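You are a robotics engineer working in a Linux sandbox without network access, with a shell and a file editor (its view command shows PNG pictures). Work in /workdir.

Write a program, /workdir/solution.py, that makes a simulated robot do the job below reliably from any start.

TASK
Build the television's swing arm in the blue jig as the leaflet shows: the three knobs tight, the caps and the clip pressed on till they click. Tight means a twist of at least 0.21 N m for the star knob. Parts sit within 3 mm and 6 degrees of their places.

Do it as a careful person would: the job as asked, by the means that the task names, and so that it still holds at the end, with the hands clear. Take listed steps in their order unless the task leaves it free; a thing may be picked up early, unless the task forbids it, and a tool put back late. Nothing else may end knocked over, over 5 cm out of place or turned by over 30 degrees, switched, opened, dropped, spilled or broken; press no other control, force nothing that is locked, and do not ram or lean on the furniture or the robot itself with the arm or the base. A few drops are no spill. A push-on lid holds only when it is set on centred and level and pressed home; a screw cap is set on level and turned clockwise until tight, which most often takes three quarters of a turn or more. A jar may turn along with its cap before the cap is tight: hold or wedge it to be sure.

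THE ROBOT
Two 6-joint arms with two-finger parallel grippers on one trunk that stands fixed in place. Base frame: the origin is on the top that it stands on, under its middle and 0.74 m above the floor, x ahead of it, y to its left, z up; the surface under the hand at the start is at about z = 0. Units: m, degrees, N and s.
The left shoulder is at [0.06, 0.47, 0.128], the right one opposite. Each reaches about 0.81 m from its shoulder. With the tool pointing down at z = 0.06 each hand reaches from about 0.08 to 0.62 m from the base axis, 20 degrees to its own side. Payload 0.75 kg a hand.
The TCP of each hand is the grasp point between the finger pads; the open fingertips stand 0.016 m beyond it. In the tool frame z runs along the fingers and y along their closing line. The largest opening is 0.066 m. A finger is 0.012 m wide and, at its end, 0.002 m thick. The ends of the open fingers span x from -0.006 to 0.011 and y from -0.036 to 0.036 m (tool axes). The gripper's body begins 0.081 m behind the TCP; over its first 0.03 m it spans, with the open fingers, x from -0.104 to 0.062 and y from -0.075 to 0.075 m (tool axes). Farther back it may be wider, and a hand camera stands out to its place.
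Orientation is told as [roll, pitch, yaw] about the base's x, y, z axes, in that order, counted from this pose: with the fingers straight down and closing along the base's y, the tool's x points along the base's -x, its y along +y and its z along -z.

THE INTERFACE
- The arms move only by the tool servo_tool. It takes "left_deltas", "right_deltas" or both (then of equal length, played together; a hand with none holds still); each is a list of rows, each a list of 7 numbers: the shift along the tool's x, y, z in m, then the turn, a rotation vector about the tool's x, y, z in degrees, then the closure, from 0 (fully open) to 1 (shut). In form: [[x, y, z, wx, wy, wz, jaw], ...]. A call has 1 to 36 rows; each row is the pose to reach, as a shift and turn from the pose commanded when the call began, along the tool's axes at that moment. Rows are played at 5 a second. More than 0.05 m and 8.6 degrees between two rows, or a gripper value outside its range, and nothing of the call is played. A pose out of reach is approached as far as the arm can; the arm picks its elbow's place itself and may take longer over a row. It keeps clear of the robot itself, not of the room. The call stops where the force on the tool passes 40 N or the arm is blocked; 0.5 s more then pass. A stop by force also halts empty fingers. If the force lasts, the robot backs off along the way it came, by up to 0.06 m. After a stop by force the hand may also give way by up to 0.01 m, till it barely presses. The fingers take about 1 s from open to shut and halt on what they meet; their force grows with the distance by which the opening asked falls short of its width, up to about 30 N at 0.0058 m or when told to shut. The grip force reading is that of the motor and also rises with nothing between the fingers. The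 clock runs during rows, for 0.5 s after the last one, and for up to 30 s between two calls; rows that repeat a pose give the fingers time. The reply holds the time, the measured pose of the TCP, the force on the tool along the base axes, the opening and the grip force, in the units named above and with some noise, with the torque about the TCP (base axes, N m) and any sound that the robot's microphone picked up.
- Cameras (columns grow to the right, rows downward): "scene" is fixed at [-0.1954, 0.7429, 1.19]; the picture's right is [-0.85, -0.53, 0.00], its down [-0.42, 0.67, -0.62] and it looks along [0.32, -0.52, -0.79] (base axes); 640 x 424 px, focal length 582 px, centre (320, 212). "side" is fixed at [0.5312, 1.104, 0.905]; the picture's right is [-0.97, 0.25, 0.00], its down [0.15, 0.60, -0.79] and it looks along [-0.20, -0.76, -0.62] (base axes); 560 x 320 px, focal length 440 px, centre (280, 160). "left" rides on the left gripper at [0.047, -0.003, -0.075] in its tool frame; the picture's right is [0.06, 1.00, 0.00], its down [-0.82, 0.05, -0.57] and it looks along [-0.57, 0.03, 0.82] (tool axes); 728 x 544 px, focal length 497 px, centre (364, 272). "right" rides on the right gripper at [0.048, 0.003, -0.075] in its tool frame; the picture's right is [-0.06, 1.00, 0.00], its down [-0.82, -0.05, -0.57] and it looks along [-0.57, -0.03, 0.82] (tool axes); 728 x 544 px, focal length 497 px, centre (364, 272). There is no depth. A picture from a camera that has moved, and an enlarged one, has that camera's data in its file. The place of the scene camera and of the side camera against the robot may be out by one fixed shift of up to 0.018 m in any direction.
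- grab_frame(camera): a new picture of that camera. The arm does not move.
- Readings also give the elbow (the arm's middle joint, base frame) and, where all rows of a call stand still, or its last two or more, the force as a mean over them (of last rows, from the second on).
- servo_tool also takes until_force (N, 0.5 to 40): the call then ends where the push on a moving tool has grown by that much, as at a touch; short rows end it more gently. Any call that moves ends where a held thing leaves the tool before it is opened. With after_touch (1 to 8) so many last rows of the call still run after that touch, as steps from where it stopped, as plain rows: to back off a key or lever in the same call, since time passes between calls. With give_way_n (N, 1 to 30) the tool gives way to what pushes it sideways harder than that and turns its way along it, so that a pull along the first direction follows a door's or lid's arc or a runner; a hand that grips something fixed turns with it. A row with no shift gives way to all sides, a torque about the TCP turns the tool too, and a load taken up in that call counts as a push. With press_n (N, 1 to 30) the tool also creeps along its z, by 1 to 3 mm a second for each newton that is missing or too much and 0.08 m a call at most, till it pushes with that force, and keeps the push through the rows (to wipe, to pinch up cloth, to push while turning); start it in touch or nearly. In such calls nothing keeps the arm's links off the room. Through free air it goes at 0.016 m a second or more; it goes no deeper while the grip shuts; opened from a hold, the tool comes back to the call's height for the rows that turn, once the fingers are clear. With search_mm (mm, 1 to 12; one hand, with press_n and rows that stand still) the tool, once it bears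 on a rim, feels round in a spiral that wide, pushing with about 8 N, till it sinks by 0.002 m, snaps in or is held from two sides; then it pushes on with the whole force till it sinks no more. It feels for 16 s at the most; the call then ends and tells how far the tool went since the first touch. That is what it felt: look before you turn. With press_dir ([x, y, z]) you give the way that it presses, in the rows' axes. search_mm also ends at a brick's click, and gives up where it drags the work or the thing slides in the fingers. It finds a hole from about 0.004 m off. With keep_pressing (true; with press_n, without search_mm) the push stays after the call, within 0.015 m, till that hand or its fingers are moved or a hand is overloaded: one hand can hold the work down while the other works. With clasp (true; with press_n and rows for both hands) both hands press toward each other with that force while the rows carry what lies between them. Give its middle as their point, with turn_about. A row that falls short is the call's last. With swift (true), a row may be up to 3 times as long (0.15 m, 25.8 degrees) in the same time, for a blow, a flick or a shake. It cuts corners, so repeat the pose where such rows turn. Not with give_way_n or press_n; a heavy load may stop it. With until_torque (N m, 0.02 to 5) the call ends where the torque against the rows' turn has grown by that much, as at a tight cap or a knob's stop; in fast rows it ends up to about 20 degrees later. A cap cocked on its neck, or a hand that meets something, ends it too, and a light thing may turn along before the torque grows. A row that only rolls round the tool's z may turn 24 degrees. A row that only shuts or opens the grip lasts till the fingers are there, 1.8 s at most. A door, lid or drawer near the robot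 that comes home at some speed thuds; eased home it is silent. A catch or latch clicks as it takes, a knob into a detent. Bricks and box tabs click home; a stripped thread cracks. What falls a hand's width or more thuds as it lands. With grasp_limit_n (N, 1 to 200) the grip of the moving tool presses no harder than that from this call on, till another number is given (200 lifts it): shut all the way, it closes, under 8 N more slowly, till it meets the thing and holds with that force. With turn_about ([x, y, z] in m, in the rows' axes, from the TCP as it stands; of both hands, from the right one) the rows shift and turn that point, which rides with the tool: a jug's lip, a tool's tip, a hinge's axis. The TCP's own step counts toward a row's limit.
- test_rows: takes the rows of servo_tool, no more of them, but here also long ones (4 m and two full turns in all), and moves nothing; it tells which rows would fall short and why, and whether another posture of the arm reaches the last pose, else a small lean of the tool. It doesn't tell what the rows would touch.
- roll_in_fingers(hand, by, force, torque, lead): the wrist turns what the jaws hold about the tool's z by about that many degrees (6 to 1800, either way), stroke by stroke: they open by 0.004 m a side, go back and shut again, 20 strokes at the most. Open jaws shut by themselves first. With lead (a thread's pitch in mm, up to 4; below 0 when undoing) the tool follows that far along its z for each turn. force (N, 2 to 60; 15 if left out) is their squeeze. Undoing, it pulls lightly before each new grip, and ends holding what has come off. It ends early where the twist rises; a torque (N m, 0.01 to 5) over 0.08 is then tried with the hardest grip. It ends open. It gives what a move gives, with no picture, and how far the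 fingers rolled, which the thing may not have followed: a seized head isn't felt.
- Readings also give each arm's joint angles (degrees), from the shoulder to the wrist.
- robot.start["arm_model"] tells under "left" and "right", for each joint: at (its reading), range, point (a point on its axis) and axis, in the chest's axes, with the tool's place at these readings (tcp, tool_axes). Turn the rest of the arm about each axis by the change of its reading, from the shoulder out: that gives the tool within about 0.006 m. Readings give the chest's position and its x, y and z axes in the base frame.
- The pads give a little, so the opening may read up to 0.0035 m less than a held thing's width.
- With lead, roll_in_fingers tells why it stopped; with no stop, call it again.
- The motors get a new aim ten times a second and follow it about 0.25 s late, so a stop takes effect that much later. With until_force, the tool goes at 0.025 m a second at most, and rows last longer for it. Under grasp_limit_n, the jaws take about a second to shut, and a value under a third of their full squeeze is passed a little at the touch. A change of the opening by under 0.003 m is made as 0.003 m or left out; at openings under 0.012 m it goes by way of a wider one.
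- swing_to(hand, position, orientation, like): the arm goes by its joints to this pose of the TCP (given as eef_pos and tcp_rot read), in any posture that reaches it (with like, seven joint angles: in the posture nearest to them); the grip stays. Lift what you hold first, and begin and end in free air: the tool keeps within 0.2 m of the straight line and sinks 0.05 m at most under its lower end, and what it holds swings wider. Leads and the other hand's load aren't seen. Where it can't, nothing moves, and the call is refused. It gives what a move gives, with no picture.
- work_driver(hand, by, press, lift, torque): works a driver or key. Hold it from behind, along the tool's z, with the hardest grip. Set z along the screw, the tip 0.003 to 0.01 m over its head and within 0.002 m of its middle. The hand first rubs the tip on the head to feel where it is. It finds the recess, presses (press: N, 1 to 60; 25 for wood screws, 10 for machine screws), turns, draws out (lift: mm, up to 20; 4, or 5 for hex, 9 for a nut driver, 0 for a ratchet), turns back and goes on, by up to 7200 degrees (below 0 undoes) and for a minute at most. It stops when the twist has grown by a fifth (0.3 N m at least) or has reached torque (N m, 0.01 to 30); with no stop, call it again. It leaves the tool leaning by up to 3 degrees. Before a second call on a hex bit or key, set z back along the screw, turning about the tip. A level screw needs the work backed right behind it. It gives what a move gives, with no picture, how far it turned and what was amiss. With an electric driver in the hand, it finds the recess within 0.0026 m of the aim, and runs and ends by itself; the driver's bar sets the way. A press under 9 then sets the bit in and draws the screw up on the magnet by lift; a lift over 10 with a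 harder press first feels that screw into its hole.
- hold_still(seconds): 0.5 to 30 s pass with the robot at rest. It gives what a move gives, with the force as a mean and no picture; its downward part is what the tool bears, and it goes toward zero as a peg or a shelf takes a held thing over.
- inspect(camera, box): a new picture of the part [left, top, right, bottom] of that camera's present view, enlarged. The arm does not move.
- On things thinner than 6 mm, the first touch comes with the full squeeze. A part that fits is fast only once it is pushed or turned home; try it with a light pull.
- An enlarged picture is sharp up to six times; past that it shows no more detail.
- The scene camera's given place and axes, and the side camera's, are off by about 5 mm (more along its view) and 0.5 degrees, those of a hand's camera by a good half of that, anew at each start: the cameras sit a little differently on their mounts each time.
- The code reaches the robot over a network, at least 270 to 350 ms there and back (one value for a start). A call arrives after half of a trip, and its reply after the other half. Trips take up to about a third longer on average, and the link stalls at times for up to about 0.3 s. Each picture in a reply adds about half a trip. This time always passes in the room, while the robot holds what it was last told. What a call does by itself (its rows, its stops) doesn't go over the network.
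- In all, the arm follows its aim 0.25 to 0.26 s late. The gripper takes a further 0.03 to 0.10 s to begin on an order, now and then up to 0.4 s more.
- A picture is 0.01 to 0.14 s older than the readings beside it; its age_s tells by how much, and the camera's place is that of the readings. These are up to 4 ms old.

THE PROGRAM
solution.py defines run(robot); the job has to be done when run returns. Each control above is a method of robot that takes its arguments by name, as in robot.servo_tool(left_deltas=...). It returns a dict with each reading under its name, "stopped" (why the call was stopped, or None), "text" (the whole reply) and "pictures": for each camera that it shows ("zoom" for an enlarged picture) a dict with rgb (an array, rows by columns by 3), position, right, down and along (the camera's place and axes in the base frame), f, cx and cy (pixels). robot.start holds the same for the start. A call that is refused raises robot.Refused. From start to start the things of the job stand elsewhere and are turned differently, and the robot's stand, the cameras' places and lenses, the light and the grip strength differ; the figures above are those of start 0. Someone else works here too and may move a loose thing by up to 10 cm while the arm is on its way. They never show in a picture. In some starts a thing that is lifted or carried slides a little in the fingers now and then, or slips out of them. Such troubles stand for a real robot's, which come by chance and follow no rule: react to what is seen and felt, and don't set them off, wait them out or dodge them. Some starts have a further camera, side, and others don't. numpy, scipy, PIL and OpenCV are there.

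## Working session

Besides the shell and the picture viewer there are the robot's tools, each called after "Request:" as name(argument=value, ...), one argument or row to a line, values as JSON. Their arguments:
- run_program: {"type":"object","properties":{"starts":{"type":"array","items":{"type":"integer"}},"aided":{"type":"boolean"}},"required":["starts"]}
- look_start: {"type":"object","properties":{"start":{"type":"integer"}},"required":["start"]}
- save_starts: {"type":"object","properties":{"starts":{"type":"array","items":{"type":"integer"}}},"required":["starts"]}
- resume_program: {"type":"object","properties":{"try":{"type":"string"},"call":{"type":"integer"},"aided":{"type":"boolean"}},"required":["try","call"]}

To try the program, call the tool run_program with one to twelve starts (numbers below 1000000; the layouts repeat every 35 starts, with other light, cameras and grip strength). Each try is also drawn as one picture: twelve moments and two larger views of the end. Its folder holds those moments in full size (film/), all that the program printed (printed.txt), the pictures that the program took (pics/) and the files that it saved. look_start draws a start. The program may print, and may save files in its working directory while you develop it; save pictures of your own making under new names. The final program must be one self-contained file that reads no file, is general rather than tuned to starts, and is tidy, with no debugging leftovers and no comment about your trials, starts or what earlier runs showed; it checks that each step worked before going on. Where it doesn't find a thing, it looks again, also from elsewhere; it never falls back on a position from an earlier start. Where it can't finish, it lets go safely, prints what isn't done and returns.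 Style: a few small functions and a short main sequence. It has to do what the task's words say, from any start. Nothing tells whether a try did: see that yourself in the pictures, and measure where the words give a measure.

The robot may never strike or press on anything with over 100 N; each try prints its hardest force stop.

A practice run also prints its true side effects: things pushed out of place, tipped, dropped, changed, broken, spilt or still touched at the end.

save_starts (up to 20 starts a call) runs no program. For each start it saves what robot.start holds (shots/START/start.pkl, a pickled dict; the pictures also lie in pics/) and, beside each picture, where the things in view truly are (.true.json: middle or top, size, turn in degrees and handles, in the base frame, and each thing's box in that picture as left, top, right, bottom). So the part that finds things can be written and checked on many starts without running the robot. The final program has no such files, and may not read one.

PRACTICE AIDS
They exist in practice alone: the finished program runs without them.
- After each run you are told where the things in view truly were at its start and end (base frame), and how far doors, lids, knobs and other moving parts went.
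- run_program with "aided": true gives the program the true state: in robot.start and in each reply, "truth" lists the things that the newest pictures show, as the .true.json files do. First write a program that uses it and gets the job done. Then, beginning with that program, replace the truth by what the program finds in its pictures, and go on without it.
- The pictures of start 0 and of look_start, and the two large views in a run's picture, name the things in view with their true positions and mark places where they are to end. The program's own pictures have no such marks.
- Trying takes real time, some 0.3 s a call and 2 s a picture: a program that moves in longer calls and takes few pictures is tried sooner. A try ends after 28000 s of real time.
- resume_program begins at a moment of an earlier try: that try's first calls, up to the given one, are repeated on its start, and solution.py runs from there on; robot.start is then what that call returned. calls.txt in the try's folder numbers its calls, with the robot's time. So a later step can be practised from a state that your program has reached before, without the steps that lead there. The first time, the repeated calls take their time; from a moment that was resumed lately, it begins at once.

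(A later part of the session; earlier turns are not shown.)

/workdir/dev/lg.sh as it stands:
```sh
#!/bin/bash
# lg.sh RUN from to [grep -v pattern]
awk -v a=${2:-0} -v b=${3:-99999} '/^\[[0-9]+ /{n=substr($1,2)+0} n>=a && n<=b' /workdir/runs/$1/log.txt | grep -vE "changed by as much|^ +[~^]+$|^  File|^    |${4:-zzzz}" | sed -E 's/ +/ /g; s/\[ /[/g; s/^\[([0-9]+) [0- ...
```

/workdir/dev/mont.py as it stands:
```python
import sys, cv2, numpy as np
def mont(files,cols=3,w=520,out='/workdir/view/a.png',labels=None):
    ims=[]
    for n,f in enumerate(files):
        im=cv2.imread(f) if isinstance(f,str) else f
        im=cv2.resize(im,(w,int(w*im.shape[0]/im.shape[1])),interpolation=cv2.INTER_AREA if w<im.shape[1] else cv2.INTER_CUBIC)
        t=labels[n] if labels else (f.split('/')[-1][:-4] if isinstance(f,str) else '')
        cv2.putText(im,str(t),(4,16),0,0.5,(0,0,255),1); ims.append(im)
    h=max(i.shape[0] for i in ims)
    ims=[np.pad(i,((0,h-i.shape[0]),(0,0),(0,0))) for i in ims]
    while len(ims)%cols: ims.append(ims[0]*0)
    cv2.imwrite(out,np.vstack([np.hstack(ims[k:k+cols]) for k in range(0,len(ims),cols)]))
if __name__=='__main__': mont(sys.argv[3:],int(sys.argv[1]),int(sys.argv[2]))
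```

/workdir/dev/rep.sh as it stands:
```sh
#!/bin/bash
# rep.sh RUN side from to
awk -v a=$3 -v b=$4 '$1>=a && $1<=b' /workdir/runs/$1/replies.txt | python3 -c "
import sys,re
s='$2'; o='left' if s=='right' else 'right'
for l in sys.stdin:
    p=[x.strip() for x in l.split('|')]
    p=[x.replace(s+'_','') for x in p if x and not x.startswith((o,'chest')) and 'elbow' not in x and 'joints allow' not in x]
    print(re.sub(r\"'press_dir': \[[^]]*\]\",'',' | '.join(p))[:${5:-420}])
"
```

View /workdir/view/a.png

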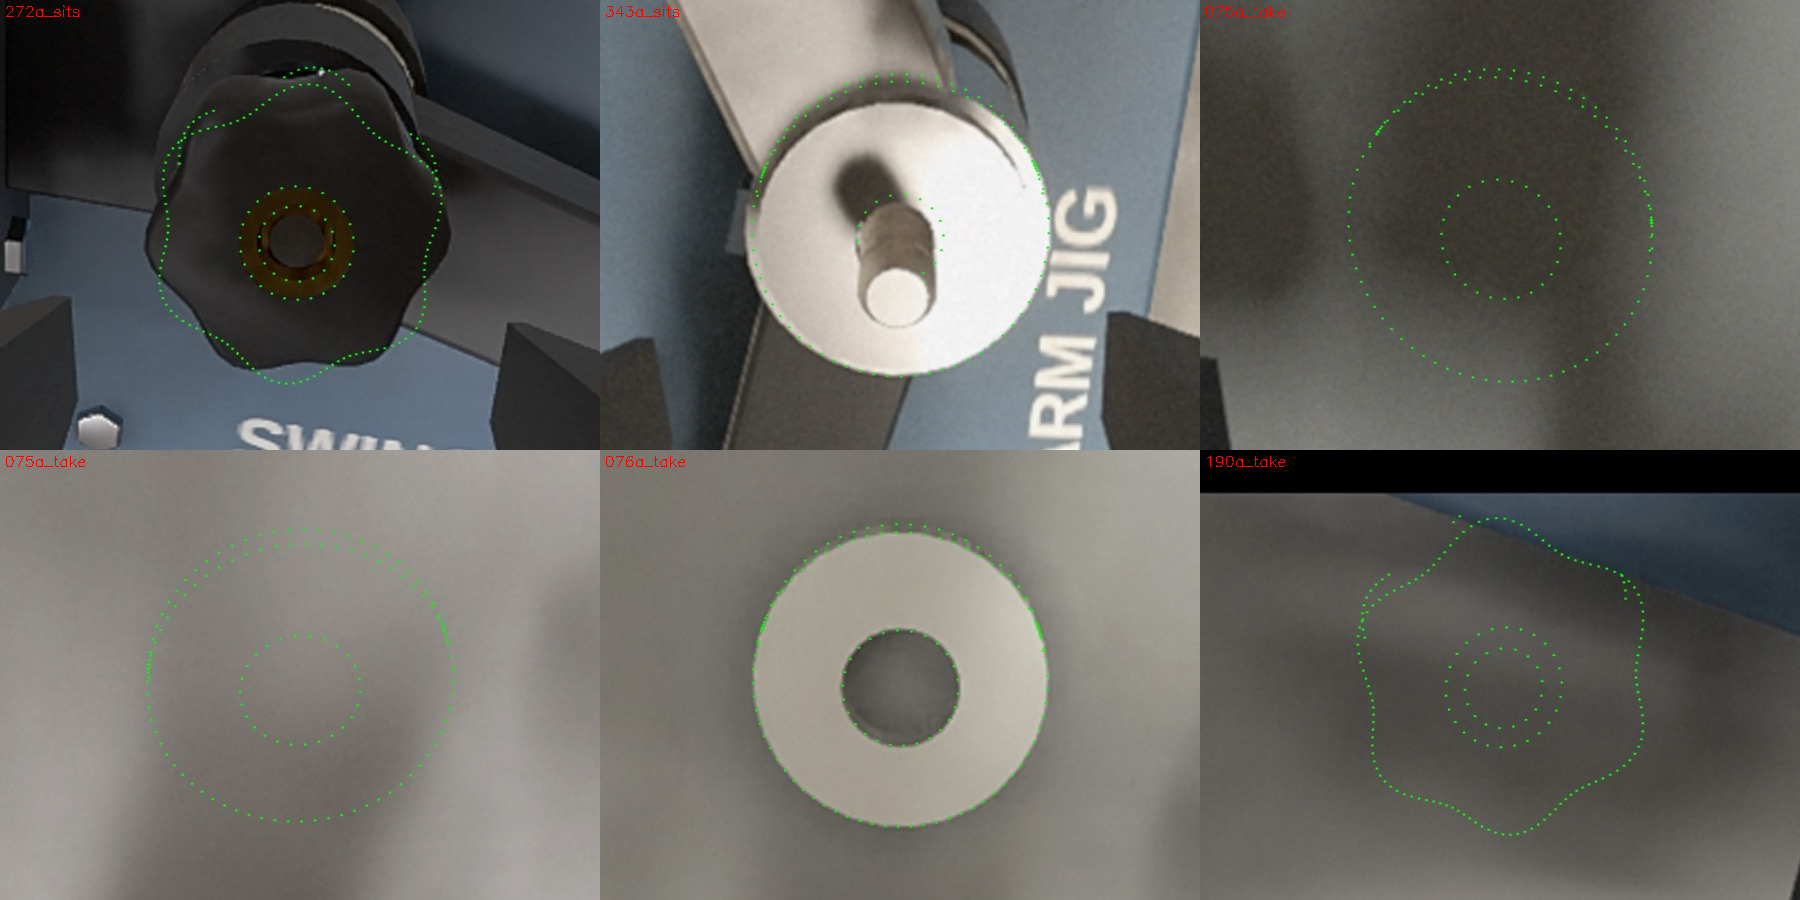

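```bash
cd /workdir && ls runs/025_start2/ runs/025_start2/views; grep -n "nylon washer \[" runs/025_start2/log.txt runs/025_start10/log.txt runs/025_start6/log.txt | cut -c1-250; dev/rep.sh 025_start6 left 77 81
```

```text
runs/025_start2/:
calls.txt
dbg
film
film.png
log.txt
pics
printed.txt
replies.txt
solution.py
state
survey.pkl
views

runs/025_start2/views:
133.pkl
285.pkl
336.pkl
451.pkl
700.pkl
81.pkl
838.pkl
997.pkl
runs/025_start2/log.txt:22:[63 142s]   TRUE nylon washer [0.173, 0.001, 0.043] 135.0 tilt 1 [0.041, 0.046] 
runs/025_start2/log.txt:30:[81 179s] nylon washer [([0.218, 0.079, 0.001], 0.88)]
runs/025_start2/log.txt:41:[133 275s] nylon washer [([0.218, 0.079, 0.001], 0.88)]
runs/025_start2/log.txt:51:[142 316s]   TRUE nylon washer [0.307, 0.2, 0.103] 137.0 tilt 1 [0.101, 0.106] 
runs/025_start2/log.txt:63:[152 347s]   TRUE nylon washer [0.338, 0.206, 0.036] 137.0 tilt 0 [0.034, 0.038] 
runs/025_start2/log.txt:64:[152 347s] DOWN nylon washer [-0.4  1.2  0.5  0.2  0.2 -0.1]
runs/025_start2/log.txt:66:[155 351s]   TRUE nylon washer [0.338, 0.206, 0.036] 137.0 tilt 0 [0.034, 0.038] ERR [ 0.3 -1.2  0.4]
runs/025_start2/log.txt:275:[428 1046s]   TRUE nylon washer [0.333, 0.055, 0.12] 125.0 tilt 1 [0.118, 0.123] 
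runs/025_start2/log.txt:287:[435 1072s]   TRUE nylon washer [0.305, 0.07, 0.067] 123.0 tilt 0 [0.065, 0.069] 
runs/025_start2/log.txt:288:[435 1072s] DOWN nylon washer [-0.3 -0.8  3.5 -0.7  0.5  0.4]
runs/025_start2/log.txt:290:[438 1077s]   TRUE nylon washer [0.305, 0.07, 0.065] 123.0 tilt 0 [0.063, 0.067] ERR [ 0.3 -0.4  0.4]
runs/025_start2/log.txt:423:[612 1530s]   TRUE nylon washer [0.326, -0.012, 0.158] 108.0 tilt 1 [0.155, 0.16] 
runs/025_start2/log.txt:434:[622 1569s]   TRUE nylon washer [0.351, -0.029, 0.097] 129.0 tilt 0 [0.095, 0.099] 
runs/025_start2/log.txt:435:[622 1569s] DOWN nylon washer [-2.4 -0.6  3.3  0.6 -1.5 -1.3]
runs/025_start2/log.txt:437:[625 1573s]   TRUE nylon washer [0.351, -0.029, 0.095] 128.0 tilt 0 [0.093, 0.097] ERR [-2.4 -0.2  2.2]
runs/025_start10/log.txt:22:[63 144s]   TRUE nylon washer [0.173, 0.002, 0.046] 103.0 tilt 1 [0.044, 0.048] 
runs/025_start10/log.txt:30:[84 192s] nylon washer [([0.168, -0.082, 0.001], 0.91)]
runs/025_start10/log.txt:41:[135 285s] nylon washer [([0.168, -0.082, 0.001], 0.91)]
runs/025_start10/log.txt:51:[146 329s]   TRUE nylon washer [0.305, 0.201, 0.106] 91.0 tilt 1 [0.103, 0.108] 
runs/025_start10/log.txt:62:[154 370s]   TRUE nylon washer [0.337, 0.205, 0.036] 91.0 tilt 0 [0.034, 0.038] 
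runs/025_start10/log.txt:63:[154 370s] DOWN nylon washer [-1.3  0.1  1.1 -0.1 -0.1 -0. ]
runs/025_start10/log.txt:65:[157 374s]   TRUE nylon washer [0.337, 0.205, 0.036] 91.0 tilt 0 [0.034, 0.038] ERR [-1.8 -1.9  1.3]
runs/025_start10/log.txt:202:[326 829s]   TRUE nylon washer [0.332, 0.054, 0.115] 137.0 tilt 2 [0.113, 0.118] 
runs/025_start10/log.txt:213:[333 859s]   TRUE nylon washer [0.305, 0.069, 0.068] 123.0 tilt 2 [0.065, 0.071] 
runs/025_start10/log.txt:214:[333 859s] DOWN nylon washer [-0.4 -1.2  3.3  1.7 -0.3  0.6]
runs/025_start10/log.txt:216:[336 863s]   TRUE nylon washer [0.305, 0.07, 0.065] 123.0 tilt 0 [0.063, 0.067] ERR [-0.1 -0.1  1.1]
runs/025_start10/log.txt:282:[483 1174s] nylon washer [([0.186, -0.37, 0.003], 0.65)]
runs/025_start6/log.txt:22:[64 143s]   TRUE nylon washer [0.111, -0.085, 0.045] 148.0 tilt 1 [0.042, 0.047] 
runs/025_start6/log.txt:34:[90 207s] nylon washer [([0.102, -0.093, 0.001], 0.94)]
runs/025_start6/log.txt:45:[142 302s] nylon washer [([0.102, -0.093, 0.001], 0.94)]
runs/025_start6/log.txt:55:[152 344s]   TRUE nylon washer [0.307, 0.151, 0.109] 158.0 tilt 1 [0.107, 0.111] 
runs/025_start6/log.txt:68:[162 387s]   TRUE nylon washer [0.338, 0.155, 0.037] 162.0 tilt 1 [0.035, 0.04] 
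runs/025_start6/log.txt:69:[162 387s] DOWN nylon washer [0.6 0.  1.  0.5 1.3 0. ]
runs/025_start6/log.txt:71:[165 391s]   TRUE nylon washer [0.338, 0.155, 0.036] 162.0 tilt 0 [0.034, 0.038] ERR [-0.2 -1.2  0.2]
runs/025_start6/log.txt:197:[316 758s]   TRUE nylon washer [0.277, 0.028, 0.128] 147.0 tilt 0 [0.126, 0.13] 
runs/025_start6/log.txt:209:[323 784s]   TRUE nylon washer [0.304, 0.02, 0.068] 145.0 tilt 1 [0.066, 0.07] 
runs/025_start6/log.txt:210:[323 784s] DOWN nylon washer [-0.6 -0.2  2.8 -1.1  0.7  0.2]
runs/025_start6/log.txt:212:[326 788s]   TRUE nylon washer [0.304, 0.02, 0.065] 144.0 tilt 0 [0.063, 0.067] ERR [-0.6  2.3  0.9]
runs/025_start6/log.txt:336:[477 1207s]   TRUE nylon washer [0.325, -0.073, 0.161] 106.0 tilt 0 [0.159, 0.163] 
runs/025_start6/log.txt:348:[488 1252s]   TRUE nylon washer [0.353, -0.08, 0.097] 103.0 tilt 7 [0.092, 0.101] 
runs/025_start6/log.txt:349:[488 1252s] DOWN nylon washer [-0.6 -1.3  6.1 -7.9  2.  -0.7]
runs/025_start6/log.txt:354:[491 1271s]   TRUE nylon washer [0.354, -0.08, 0.097] 102.0 tilt 7 [0.092, 0.101] 
runs/025_start6/log.txt:355:[491 1271s] DOWN nylon washer [ 0.2 -0.3  3.6 -0.6  0.3 -1.5]
runs/025_start6/log.txt:357:[494 1275s]   TRUE nylon washer [0.354, -0.08, 0.095] 101.0 tilt 0 [0.093, 0.097] ERR [-0.3  0.5  3.7]
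runs/025_start6/log.txt:366:[506 1312s]   TRUE nylon washer [0.354, -0.079, 0.095] 101.0 tilt 0 [0.093, 0.097] ERR [-0.3  1.5  3.7]
runs/025_start6/log.txt:372:[519 1341s] nylon washer []
runs/025_start6/log.txt:382:[570 1434s] nylon washer []
runs/025_start6/log.txt:384:[570 1434s] nylon washer [([0.566, -0.142, 0.002], 0.36)]
runs/025_start6/log.txt:388:[580 1476s] nylon washer []
runs/025_start6/log.txt:398:[632 1572s] nylon washer []
runs/025_start6/log.txt:400:[632 1572s] nylon washer []
runs/025_start6/log.txt:410:[682 1675s] nylon washer []
runs/025_start6/log.txt:412:[682 1675s] nylon washer [([0.572, 0.253, 0.002], 0.36)]
runs/025_start6/log.txt:417:[691 1714s] nylon washer []
runs/025_start6/log.txt:427:[742 1808s] nylon washer []
runs/025_start6/log.txt:429:[742 1808s] nylon washer []
runs/025_start6/log.txt:439:[792 1913s] nylon washer []
runs/025_start6/log.txt:441:[792 1913s] nylon washer []
77 servo_tool {'deltas': 9} clock: 175.7 | eef_pos: [0.1068, -0.0963, 0.0195] | tcp_rot: [2.4, -0.9, -84.2] | ft_force: [2.5, -25.2, -0.1] | moment: [0.4, 0.12, 0.01] | width: 0.048 | grasp_force: 0.0 | joint angles: [86.1, 50.7, 0.0, 49.4, -2.5, 79.1, 2.4]
78 servo_tool {'deltas': 4} clock: 177.3 | eef_pos: [0.1064, -0.0977, 0.0179] | tcp_rot: [2.3, -2.0, -84.3] | ft_force: [1.6, -26.5, -1.6] | moment: [0.39, 0.02, -0.01] | width: 0.048 | grasp_force: 0.0 | joint angles: [86.1, 50.1, 0.0, 51.0, -2.4, 77.1, 2.4]
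79 servo_tool {'deltas': 5} clock: 179.1 | eef_pos: [0.1058, -0.0968, 0.0151] | tcp_rot: [2.1, -2.0, -84.2] | ft_force: [-1.0, 15.6, -1.6] | moment: [-0.36, -0.11, 0.04] | width: 0.048 | grasp_force: 0.1 | joint angles: [86.1, 50.0, 0.0, 51.6, -2.2, 76.5, 2.4]
80 servo_tool {'deltas': 1} clock: 180.8 | eef_pos: [0.1071, -0.0971, 0.0153] | tcp_rot: [2.2, -2.2, -84.2] | ft_force: [1.1, -15.1, 3.6] | mean force: [0.84, -9.11, 2.31] | moment: [0.38, -0.03, 0.02] | width: 0.0 | grasp_force: 22.5 | joint angles: [86.1, 49.9, 0.0, 51.8, -2.4, 76.2, 2.4]
81 servo_tool {'deltas': 1} clock: 182.0 | eef_pos: [0.1066, -0.0971, 0.0153] | tcp_rot: [2.1, -2.2, -84.2] | ft_force: [0.5, -2.1, -0.8] | mean force: [0.37, -5.72, 0.91] | moment: [-0.18, -0.11, -0.02] | width: 0.016 | grasp_force: 0.1 | joint angles: [86.1, 49.9, 0.0, 51.8, -2.2, 76.2, 2.4]
```

```bash
cd /workdir && dev/lg.sh 025_start18 296 400 'stage|pressed|eased|\[\(|\[\]|dipped|again' | head -70; python3 dev/mont.py 3 600 $(ls runs/025_start18/dbg/3[0-9]*sits.jpg | head -3) $(ls runs/025_start31/dbg/7[4-6]*sits.jpg | head -2) $(ls runs/025_start34/dbg/3[5-8]*sits.jpg | head -1)
```

```text
296 width 0.0235 [-0.6 -0.2 -0.6 -0.2 -0.2 0.1]
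300 a_held 0.6875 [2.5 0. -2.5 0.2 -0.3 0.1]
300 TRUE short arm [0.301, 0.109, 0.163] -64.0 tilt 1 [0.127, 0.199] 
300 b_work 0.0 [0. 0. 0. 0. 0. 0.]
305 wiggled [-1.1 1.8 -6.1 1.1 0.5 0.1]
308 down [-0.4 1.7 0.3 0.3 -0.4 0.2]
309 a_held 0.6544 [-0.1 -0.4 -1. 0.5 0.3 -0.3]
309 TRUE short arm [0.327, 0.121, 0.106] -64.0 tilt 0 [0.07, 0.141] 
309 DOWN short arm [-0.4 1.5 1.4 0.3 0.2 0.6]
312 a_sits 0.6334 [-0.9 1.8 4.2 1.6 0.8 0. ]
312 TRUE short arm [0.327, 0.121, 0.106] -64.0 tilt 0 [0.07, 0.141] ERR [1.5 2.5 2. ]
316 width 0.0235 [-0.2 0.2 -1.5 0.1 0.1 0. ]
319 down [-1.2 2.6 4.5 1.4 0.6 0.6]
322 a_sits 0.6406 [-0.4 3.2 4.5 1.7 0.7 -0.4]
322 TRUE short arm [0.327, 0.122, 0.106] -64.0 tilt 0 [0.07, 0.141] ERR [1.5 3.5 2. ]
326 width 0.0235 [-0.6 1.7 -2.4 0.4 0.2 0.1]
329 down [-0.8 3.3 3. 1. 0.1 0. ]
332 a_sits 0.6547 [-0.9 3. 4.3 1.6 0.8 0.4]
332 TRUE short arm [0.327, 0.122, 0.106] -64.0 tilt 0 [0.07, 0.141] ERR [1.5 3.5 2. ]
332 TROUBLE the short arm does not go home
332 step short arm left -0.01 final [0.301 0.171 0.073] 1.7574 [0.302 0.168 0.069] 0.0 [-52.797 21.426 87.17 0.463 71.995 13.997]
334 a_take 0.6385 [0. 0.3 -0.2 -0.2 -0.1 -0. ]
338 width 0.0235 [-0.3 -0.6 -1.1 -0.1 -0. 0.3]
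341 a_held 0.6856 [-0.4 -0.3 2.6 0.1 -1.2 -0.2]
341 TRUE short arm [0.298, 0.105, 0.161] -64.0 tilt 2 [0.124, 0.198] 
341 b_work 0.0 [0. 0. 0. 0. 0. 0.]
348 wiggled [-1.2 1.6 -6.7 0.7 0.8 -0.3]
351 down [-0.1 2.3 1.6 0.6 0.2 -0.2]
352 a_held 0.6507 [-0.1 -0.3 -0.5 0.2 0.1 -0.3]
352 TRUE short arm [0.327, 0.121, 0.106] -64.0 tilt 0 [0.071, 0.141] 
352 DOWN short arm [-0.3 2.3 2.2 0.6 0.4 0.1]
355 a_sits 0.6381 [-0.3 2.6 4.3 1.5 0.7 0.1]
355 TRUE short arm [0.327, 0.121, 0.106] -64.0 tilt 0 [0.07, 0.141] ERR [1.5 2.5 2. ]
359 width 0.0235 [-0.1 0.6 -2.3 0.3 0. 0.1]
362 down [0.2 2.2 2.2 0.5 0.4 0.1]
365 a_sits 0.6619 [0. 2.3 4.7 1.7 0.9 0.4]
365 TRUE short arm [0.328, 0.121, 0.106] -64.0 tilt 0 [0.07, 0.141] ERR [2.5 2.5 2. ]
369 width 0.0235 [-1. 0.3 -1.2 -0. 0.1 0.1]
372 down [-0.6 1.5 2.6 1.1 0.3 0.7]
375 a_sits 0.6339 [-1.1 1.8 4.4 1.6 0.9 0.4]
375 TRUE short arm [0.327, 0.121, 0.106] -64.0 tilt 0 [0.07, 0.141] ERR [1.5 2.5 2. ]
375 TROUBLE the short arm does not go home
375 step short arm left -0.01 final [0.301 0.17 0.073] 1.8801 [0.302 0.168 0.069] 0.0 [-52.797 21.426 87.17 0.463 71.995 13.997]
377 a_take 0.6396 [-0.3 0.4 0.7 0. -0.1 0. ]
381 width 0.0235 [-0.8 0.3 -1.6 -0.1 0. -0.1]
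384 a_held 0.6715 [-0.6 -0. 3.5 0.1 -1.7 0.1]
384 TRUE short arm [0.298, 0.105, 0.16] -65.0 tilt 2 [0.123, 0.197] 
384 b_work 0.0 [0. 0. 0. 0. 0. 0.]
389 wiggled [-2.1 1.9 -6.1 0.9 0.9 0.2]
392 down [-0.8 1.9 2.7 0.7 0.3 0.3]
393 a_held 0.6412 [-0.2 -0.1 -0.6 0.2 0.3 -0.1]
393 TRUE short arm [0.327, 0.121, 0.107] -64.0 tilt 0 [0.071, 0.142] 
393 DOWN short arm [-0.6 1.9 3.3 0.8 0.6 0.3]
396 a_sits 0.6426 [-0.5 2.4 4.5 1.6 0.7 0. ]
396 TRUE short arm [0.327, 0.121, 0.106] -64.0 tilt 0 [0.07, 0.141] ERR [1.5 2.5 2. ]
400 width 0.0235 [-0.3 -0.1 -0.3 -0.2 -0. -0. ]
```

View /workdir/view/a.png

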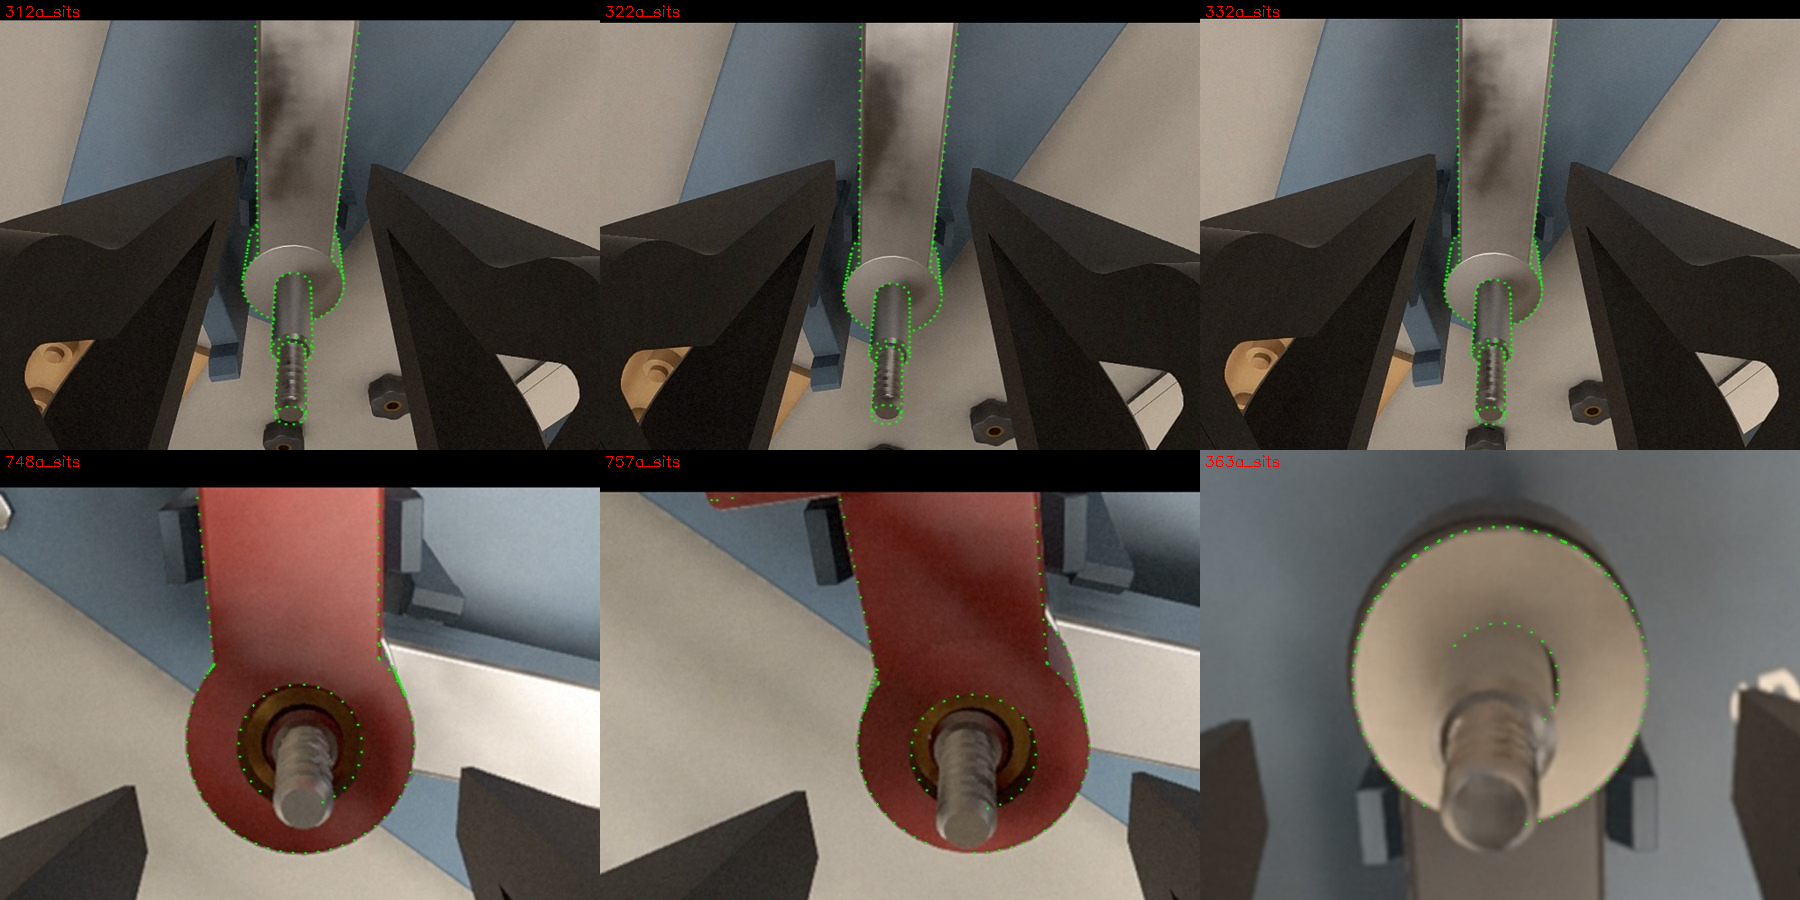

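```bash
cd /workdir && dev/lg.sh 025_start34 55 112 'stage|\[\(|\[\]|again' | head -60; dev/rep.sh 025_start34 right 67 74 330
```

```text
56 a_take 0.9211 [-2. 1.1 -0.8 -0.4 -0.2 -3.1]
59 dipped [-0.4 -0.4 -0.1 0.2 -0.4 -0.3]
60 width 0.0305 [0.3 -0.4 -0.7 -0.1 -0.5 -0.1]
64 a_held 0.8787 [0.3 -0. -0.4 0.2 -0.4 -0.3]
64 TRUE nylon washer [0.309, 0.116, 0.096] -156.0 tilt 0 [0.094, 0.099] 
64 b_work 0.5854 [-1.2 -0.7 -1.4 -0. 0. -0.3]
67 dipped [-0.6 0.1 0.5 0.1 0. 0. ]
68 wiggled [-2. -0.5 2.2 -0.1 -0.1 0.2]
69 pressed [336.171 103.12 50.496] [-1.6 -1.5 3.5] [5.81, 9.78, 5.68]
69 down [-0.7 -0.9 5. 1.6 -1.3 -0.6]
70 a_held 0.761 [0.5 0. -0.4 -0.3 8.6 0.5]
70 TRUE nylon washer [0.337, 0.105, 0.04] -159.0 tilt 7 [0.035, 0.045] 
70 DOWN nylon washer [-1.2 -1.2 5.1 -6.7 1.5 -0.9]
71 STOPPED  the force on the tool passed its limit at 40 N (the readings are from after the stop)
71 pressed [336.623 102.928 50.531] [7.9 18.5 7.4] [-0.47, -1.1, 6.99]
71 down [-0.4 -1.7 5.2 -6.9 1.5 -0.8]
72 a_held 0.716 [-0.4 0. -0.1 0.2 -1.2 -0.4]
72 TRUE nylon washer [0.338, 0.106, 0.04] -172.0 tilt 6 [0.036, 0.044] 
72 DOWN nylon washer [-0.6 -1.3 5.4 -5.8 0.9 -0.5]
74 a_held 0.9368 [-0.1 -0.1 0.3 -0.1 0.1 0.1]
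74 TRUE nylon washer [0.306, 0.116, 0.099] -172.0 tilt 1 [0.097, 0.102] 
74 b_work 0.551 [-1.4 -1.4 -1. 0.1 0.1 -0.5]
79 dipped [-0.4 -0.8 -0.5 -0.3 0.1 -0.2]
80 wiggled [-0.2 -1.7 -3.4 -0.7 -0. 0.1]
81 pressed [336.508 101.647 50.992] [1.1 1. 3.4] [1.17, 1.88, 5.85]
81 down [0.1 -0.4 5.3 -0.4 -0.1 -0.3]
82 a_held 0.7528 [-0. 0. -0.1 -0. -0.3 0.1]
82 TRUE nylon washer [0.338, 0.106, 0.04] -172.0 tilt 1 [0.038, 0.043] 
82 DOWN nylon washer [-0.3 -0.5 5.4 -0.1 -0.1 -0.2]
83 STOPPED  the force on the tool passed its limit at 40 N (the readings are from after the stop)
83 pressed [336.438 101.633 50.864] [6.9 12.3 7.3] [-2.73, -6.07, 6.83]
83 down [0. -0.4 5.3 0. -0.3 -0.4]
84 a_held 0.7563 [0. 0. 0. -0. -0. 0.]
84 TRUE nylon washer [0.338, 0.106, 0.04] -172.0 tilt 0 [0.038, 0.043] 
84 DOWN nylon washer [-0.6 -0.1 5.2 0. -0.2 -0.3]
86 a_held 0.9025 [-0.1 -0. 0.3 -0. 0.4 0. ]
86 TRUE nylon washer [0.307, 0.116, 0.104] -171.0 tilt 1 [0.102, 0.107] 
86 b_work 0.545 [-1.2 -1.4 -1.2 -0.1 -0.2 -0.3]
90 dipped [-0.8 -0.3 -8.2 -0.4 0.4 -0. ]
91 wiggled [-0.9 -0.9 -9.2 -0.7 0.3 0.1]
92 STOPPED  the force on the tool passed its limit at 40 N (the readings are from after the stop)
92 pressed [336.692 101.957 50.742] [7.8 14.8 7.2] [0.55, 0.33, 6.97]
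92 down [-0.1 -0.2 5.1 -1.6 0.6 0.1]
93 a_held 0.7596 [0.1 0. -0.2 0. -0.4 0. ]
93 TRUE nylon washer [0.338, 0.106, 0.04] -172.0 tilt 2 [0.038, 0.043] 
93 DOWN nylon washer [-0.4 -0.5 5.5 -1.3 0.6 0.2]
94 STOPPED  the force on the tool passed its limit at 40 N (the readings are from after the stop)
94 pressed [336.552 102.025 50.675] [7.4 12.8 6.1] [-0.55, -1.94, 6.87]
94 down [-0.2 -0.3 5.2 -1.1 0.3 -0.1]
95 a_held 0.7672 [0.1 0. -0.1 -0. 0. 0. ]
95 TRUE nylon washer [0.338, 0.106, 0.04] -172.0 tilt 1 [0.038, 0.043] 
95 DOWN nylon washer [-0.7 -0.6 5.5 -1.2 0.4 0. ]
97 a_held 0.9303 [-0.1 -0. 0.2 0. 0.2 -0. ]
97 TRUE nylon washer [0.308, 0.115, 0.097] -172.0 tilt 0 [0.095, 0.099] 
97 b_work 0.5662 [-1.7 -1.2 -1. 0.1 0. -0.5]
103 dipped [-0. -0.2 -1.6 0.2 0.1 -0.5]
104 wiggled [-0.1 -0.5 -6.6 -0.2 0.5 -0.4]
105 STOPPED  the force on the tool passed its limit at 40 N (the readings are from after the stop)
105 pressed [335.972 99.943 51.095] [2. 3. 2.2] [1.6, 2.27, 6.62]
105 down [-0.1 -2. 5.4 0.6 -0.4 -0.3]
67 servo_tool {'deltas': 6} clock: 157.9 | eef_pos: [0.3332, 0.1134, 0.0795] | tcp_rot: [-2.3, -21.8, 76.7] | ft_force: [14.4, 29.1, 1.6] | moment: [-0.32, 0.03, -0.02] | width: 0.0305 | grasp_force: 32.8 | joint angles: [64.2, 50.9, 0.0, 40.4, 2.5, 67.1, -12.6]
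68 servo_tool {'deltas': 30} clock: 164.8 | eef_pos: [0.3318, 0.1129, 0.0803] | tcp_rot: [-2.5, -21.6, 76.9] | ft_force: [3.1, 6.4, 0.0] | moment: [-0.25, 0.17, 0.04] | width: 0.0305 | grasp_force: 33.2 | joint angles: [64.3, 50.6, 0.0, 40.6, 2.3, 67.1, -12.6]
69 servo_tool {'deltas': 10, 'press_n': 2, , 'search_mm': 3} clock: 174.5 | eef_pos: [0.3323, 0.1123, 0.0533] | tcp_rot: [-3.2, -23.6, 76.8] | ft_force: [-1.6, -1.5, 3.5] | mean force: [5.81, 9.78, 5.68] | moment: [0.02, -0.12, -0.03] | width: 0.0305 | grasp_force: 33.1 | joint angles: [64.4, 49.1, 0.0, 49.2, 2.1, 58.0, -12.5] |
70 grab_frame {'camera': 'right'} taken
71 servo_tool {'deltas': 10, 'press_n': 2, , 'search_mm': 3} clock: 191.4 | eef_pos: [0.3328, 0.1121, 0.0533] | tcp_rot: [-3.2, -23.3, 76.9] | ft_force: [7.9, 18.5, 7.4] | mean force: [-0.47, -1.1, 6.99] | moment: [-0.41, 0.09, -0.04] | width: 0.0286 | grasp_force: 32.4 | joint angles: [64.3, 49.3, 0.0, 48.8, 2.0, 58.5, -12.6] |
72 grab_frame {'camera': 'right'} taken
73 servo_tool {'deltas': 13} clock: 195.7 | eef_pos: [0.3006, 0.1211, 0.1147] | tcp_rot: [-2.6, -30.1, 77.4] | ft_force: [6.7, 15.6, 4.0] | moment: [-0.31, 0.01, 0.0] | width: 0.0286 | grasp_force: 32.9 | joint angles: [67.0, 40.4, 0.0, 55.5, 3.2, 54.1, -10.9] | stops so far: 1, the hardest at 40 N
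74 grab_frame {'camera': 'right'} taken
```

```bash
cd /workdir && dev/lg.sh 025_start29 765 866 'stage|\[\(|\[\]|again|eased' | cut -c1-130 | head -90
```

```text
768 dipped [0.9 0. 0.1 -0.3 0.1 0.3]
769 wiggled [0.7 1.2 2.1 0. -0.1 0.3]
770 STOPPED  the force on the tool passed its limit at 40 N (the readings are from after the stop)
770 pressed [325.534 -55.367 132.856] [17.2 -16.2 7.3] [4.99, -1.9, 4.68]
770 down [1.7 0.2 3.6 -0.6 -0.2 1. ]
771 a_held 0.6294 [-0.1 0. 0. -0.1 -0.8 0.2]
771 TRUE television plate [0.315, -0.063, 0.133] -138.0 tilt 1 [0.084, 0.182] 
771 DOWN plate [1.6 0.1 3.5 -0.1 -0.8 0.9]
774 a_sits 0.6318 [1.8 0.7 0.3 0.3 -0.7 0.3]
774 TRUE television plate [0.315, -0.063, 0.13] -138.0 tilt 1 [0.082, 0.179] ERR [1.1 1.2 1.1]
774 SAVED 16 built
774 step cap right -0.3 final [0.454 -0.142 -0.001] 9.668 [0.331 -0.075 0.128] 10.0 [54.862 35.599 53.403 -0.18 102.533 9.569]
779 a_take 0.9021 [-1.1 -0.8 2.4 -0. -0.2 -0. ]
784 dipped [0.1 0.4 2.1 0.2 -0.7 -0. ]
785 width 0.014 [-0.4 0.1 2.3 0. -0.5 -0. ]
788 a_held 0.869 [0.6 0.1 0.5 -0.2 0.5 -0.1]
788 b_work 0.6676 [-0.4 0. 0.2 -0.1 0.2 0.2]
795 dipped [-1. -0.7 -4.7 -0.6 0.5 0.3]
796 wiggled [-1.2 -1.2 -6.3 -0.9 0.7 0.2]
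796 down [-1.2 -1.2 2.7 -0.9 0.7 0.2]
797 a_held 0.8466 [0.1 0.1 -1.3 0. -3.5 0. ]
797 DOWN cap [-0.6 -0.8 4. 1.5 -2.2 0.3]
800 a_sits 0.8575 [-0.4 -0.1 2.7 1.9 -1. 0.2]
804 dipped [-0.4 -0.1 0.6 0.6 0.1 -0. ]
805 SOUND heard: snap
805 pressed [332.988 -72.021 157.816] [7.2 10.3 27.9] [8.67, 12.16, 22.43]
806 snaps 1 [-1.6 -0.4 12.6 -5.7 6.7 -0.1]
807 SAVED 17 built
807 step cap right -0.37 final [0.201 -0.03 -0. ] 9.778 [0.305 -0.047 0.128] 10.0 [58.869 38.236 48.759 0.526 104.369 13.739]
809 a_take 0.8611 [-0.4 -0.4 0.9 -0.1 0.1 -1.9]
812 dipped [0.9 0. -0.5 0. -0.1 -0.3]
813 width 0.0138 [1.3 -0.6 -2.1 -0.2 -0.1 -0.3]
817 a_held 0.8553 [1.7 -0. -0.6 0.3 0.3 0.2]
817 b_work 0.6296 [0.3 1.1 -1.7 0. -0.1 -1.5]
824 dipped [-0.8 1.9 4.2 0.7 -0.4 0.3]
825 wiggled [1.7 1.6 1. 0.4 -0.3 0.2]
826 STOPPED  the force on the tool passed its limit at 40 N (the readings are from after the stop)
826 pressed [310.974 -41.218 147.355] [12.7 21.2 12. ] [-4.32, -7.76, 8.94]
826 down [1.2 1.1 7. -3. 1.9 0.6]
827 a_held 0.7466 [3.1 0. -2.7 -0.1 22.7 -0. ]
827 DOWN cap [-0.2 -0.4 10.5 -17.8 18.9 0.5]
828 pressed [309.585 -43.214 147.987] [-8.1 -16.6 -6. ] [3.6, 6.2, 6.14]
829 down [-1.8 -1.9 10.6 -15.3 17.1 -0.9]
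830 a_held 0.6793 [0.8 0. -1. 0. 1.2 0. ]
830 DOWN cap [-1.6 -2.1 11.7 -16.1 17.8 -0.9]
832 a_held 0.8334 [-0.3 -0.1 0.4 0.2 -0.4 -0.3]
832 b_work 0.4757 [-4.7 -2.2 -2.1 -0. 0. -0.2]
835 SOUND heard: pop
840 STOPPED  the force on the tool passed its limit at 51 N (the readings are from after the stop)
840 dipped [3.8 2.9 11.1 1.3 -1. 0.1]
841 SOUND heard: snap
841 wiggled [5.7 4.1 10.5 1.3 -1.2 0.3]
842 pressed [310.484 -41.454 153.087] [-2.8 -6.7 -4.2] [2.65, 0.46, 8.17]
842 down [8. 6.4 14.3 0.9 -1.4 0.4]
843 a_held 0.4258 [-4.7 0.1 -3.4 0.3 5.1 -0.1]
843 b_held 0.5225 [-9.6 0.3 -13.1 0. -24.3 0.3]
843 DOWN cap [12.5 10.4 29.4 17.4 -19.5 -0.2]
845 a_held 0.5178 [0. -0.1 -0.8 -0. -1.1 0.3]
845 b_work 0.5529 [-1. 0.2 -0.9 -0. -0. 2. ]
850 STOPPED  the force on the tool passed its limit at 40 N (the readings are from after the stop)
853 dipped [2.3 1. 9.3 1. -0.7 -0.4]
854 wiggled [3.5 2. 7.7 0.5 -0.5 -0.4]
855 pressed [309.912 -45.451 142.53 ] [-6.2 -6.6 -1. ] [-1.74, -1.25, 7.31]
856 down [8.3 4.6 16.1 -3.6 2. 1.3]
857 a_held 0.517 [-0.4 0.1 -2.7 0.1 -0.1 -0.1]
857 DOWN cap [9.4 6. 18.6 -3.5 1.7 1.5]
858 STOPPED  the force on the tool passed its limit at 40 N (the readings are from after the stop)
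858 TROUBLE the right arm is held up
859 STOPPED  the force on the tool passed its limit at 40 N (the readings are from after the stop)
859 SOUND heard: pop
859 TROUBLE the right arm is held up
860 STOPPED  the force on the tool passed its limit at 40 N (the readings are from after the stop)
860 TROUBLE the right arm is held up
864 TROUBLE the cap has got lost
```

```bash
cd /workdir && d=runs/025_start29/dbg; python3 dev/mont.py 3 600 $d/817b*.jpg $d/827a*.jpg $d/832b*.jpg $d/843b*.jpg $d/857a*.jpg $d/797a*.jpg; dev/rep.sh 025_start29 right 833 841 300;  dev/rep.sh 025_start29 right 858 861 300
```

```text
833 servo_tool {'deltas': 7} clock: 2228.8 | eef_pos: [0.316, -0.0546, 0.167] | tcp_rot: [-3.3, -13.7, 45.7] | ft_force: [-0.4, -11.5, -1.9] | moment: [0.25, -0.03, 0.24] | width: 0.013 | grasp_force: 33.1 | joint angles: [61.1, 17.5, 0.0, 79.3, -7.2, 71.0, 17.4] | stops so far: 7, the hardest at 40
834 servo_tool {'deltas': 4} clock: 2230.5 | eef_pos: [0.3123, -0.0496, 0.1648] | tcp_rot: [-2.4, -14.5, 45.4] | ft_force: [12.4, 7.8, 15.2] | moment: [-0.63, 0.11, 0.26] | width: 0.013 | grasp_force: 32.6 | joint angles: [61.6, 17.4, 0.0, 79.9, -6.8, 69.5, 18.1] | stops so far: 7, the hardest at 40
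835 servo_tool {'deltas': 3} clock: 2232.0 | eef_pos: [0.3113, -0.0478, 0.1616] | tcp_rot: [-2.2, -15.0, 45.6] | ft_force: [18.7, 16.9, 24.5] | moment: [-0.82, 0.37, 0.23] | width: 0.013 | grasp_force: 32.8 | joint angles: [61.8, 17.4, 0.0, 80.7, -6.7, 68.3, 18.2] | heard: pop | stops so far: 7, the
836 servo_tool {'deltas': 3} clock: 2233.5 | eef_pos: [0.3101, -0.0487, 0.1612] | tcp_rot: [-2.2, -14.8, 45.5] | ft_force: [16.1, 9.0, 17.9] | moment: [-0.33, 0.02, 0.23] | width: 0.013 | grasp_force: 32.6 | joint angles: [61.8, 17.3, 0.0, 80.8, -6.6, 68.5, 18.3] | stops so far: 7, the hardest at 40
837 servo_tool {'deltas': 3} clock: 2235.0 | eef_pos: [0.3096, -0.0491, 0.161] | tcp_rot: [-2.3, -14.1, 45.5] | ft_force: [14.7, 5.7, 20.8] | moment: [-0.24, 0.26, 0.3] | width: 0.013 | grasp_force: 33.0 | joint angles: [61.8, 17.6, 0.0, 80.3, -6.5, 69.3, 18.2] | stops so far: 7, the hardest at 40 N
838 servo_tool {'deltas': 5} clock: 2236.9 | eef_pos: [0.3095, -0.0491, 0.1612] | tcp_rot: [-2.3, -14.0, 45.6] | ft_force: [15.2, 6.7, 30.9] | moment: [-0.59, 0.39, 0.12] | width: 0.013 | grasp_force: 32.9 | joint angles: [61.8, 17.6, 0.0, 80.3, -6.5, 69.4, 18.1] | stops so far: 7, the hardest at 40
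839 servo_tool {'deltas': 5} clock: 2238.7 | eef_pos: [0.3095, -0.0491, 0.1608] | tcp_rot: [-2.3, -14.0, 45.6] | ft_force: [10.3, -3.2, 35.4] | moment: [-0.73, 0.88, 0.2] | width: 0.013 | grasp_force: 33.2 | joint angles: [61.8, 17.7, 0.0, 80.3, -6.5, 69.4, 18.0] | stops so far: 7, the hardest at 40
840 servo_tool {'deltas': 4} clock: 2240.3 | eef_pos: [0.3117, -0.0473, 0.1594] | tcp_rot: [-2.5, -14.2, 45.7] | ft_force: [1.1, 0.7, -2.0] | moment: [-0.36, 0.42, 0.0] | width: 0.013 | grasp_force: 32.9 | joint angles: [61.7, 18.2, 0.0, 79.8, -6.7, 69.2, 17.9] | stops so far: 8, the hardest at 51 N
841 servo_tool {'deltas': 30} clock: 2247.1 | eef_pos: [0.3133, -0.0464, 0.1579] | tcp_rot: [-2.6, -14.3, 45.9] | ft_force: [-0.4, -1.6, 6.9] | moment: [-0.29, 0.37, -0.02] | width: 0.013 | grasp_force: 33.2 | joint angles: [61.7, 18.4, 0.0, 79.8, -6.8, 68.9, 17.8] | heard: snap | stops so far: 8, t
858 servo_tool {'deltas': 11} clock: 2308.2 | eef_pos: [0.3126, -0.0551, 0.1622] | tcp_rot: [-2.7, 16.7, 47.2] | ft_force: [3.0, 5.7, 2.5] | moment: [-0.21, 0.22, -0.01] | width: 0.0127 | grasp_force: 33.0 | joint angles: [58.4, 42.8, 0.0, 38.5, 0.6, 115.7, 11.0] | stops so far: 10, the hardest at 5
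859 servo_tool {'deltas': 18} clock: 2310.6 | eef_pos: [0.3137, -0.058, 0.1679] | tcp_rot: [-3.3, 16.5, 45.7] | ft_force: [8.8, 13.1, 4.9] | moment: [-0.03, 0.06, -0.01] | width: 0.0127 | grasp_force: 33.4 | joint angles: [58.2, 42.3, 0.0, 38.3, 0.3, 116.3, 12.1] | heard: pop | stops so far: 11, the
860 servo_tool {'deltas': 18} clock: 2313.0 | eef_pos: [0.3157, -0.0624, 0.185] | tcp_rot: [-4.5, 15.4, 43.4] | ft_force: [-10.9, -18.4, -11.7] | moment: [0.13, -0.28, -0.06] | width: 0.0127 | grasp_force: 33.2 | joint angles: [58.1, 41.5, 0.0, 36.3, -0.5, 118.3, 13.8] | stops so far: 12, the hardes
861 servo_tool {'deltas': 18} clock: 2318.2 | eef_pos: [0.1505, -0.0575, 0.0285] | tcp_rot: [-3.7, 14.6, 45.6] | ft_force: [0.6, 3.7, 4.5] | moment: [-0.33, 0.0, 0.02] | width: 0.0127 | grasp_force: 32.9 | joint angles: [75.7, 30.6, 0.0, 86.1, 4.1, 77.9, 28.3] | stops so far: 12, the hardest at 51 N
```

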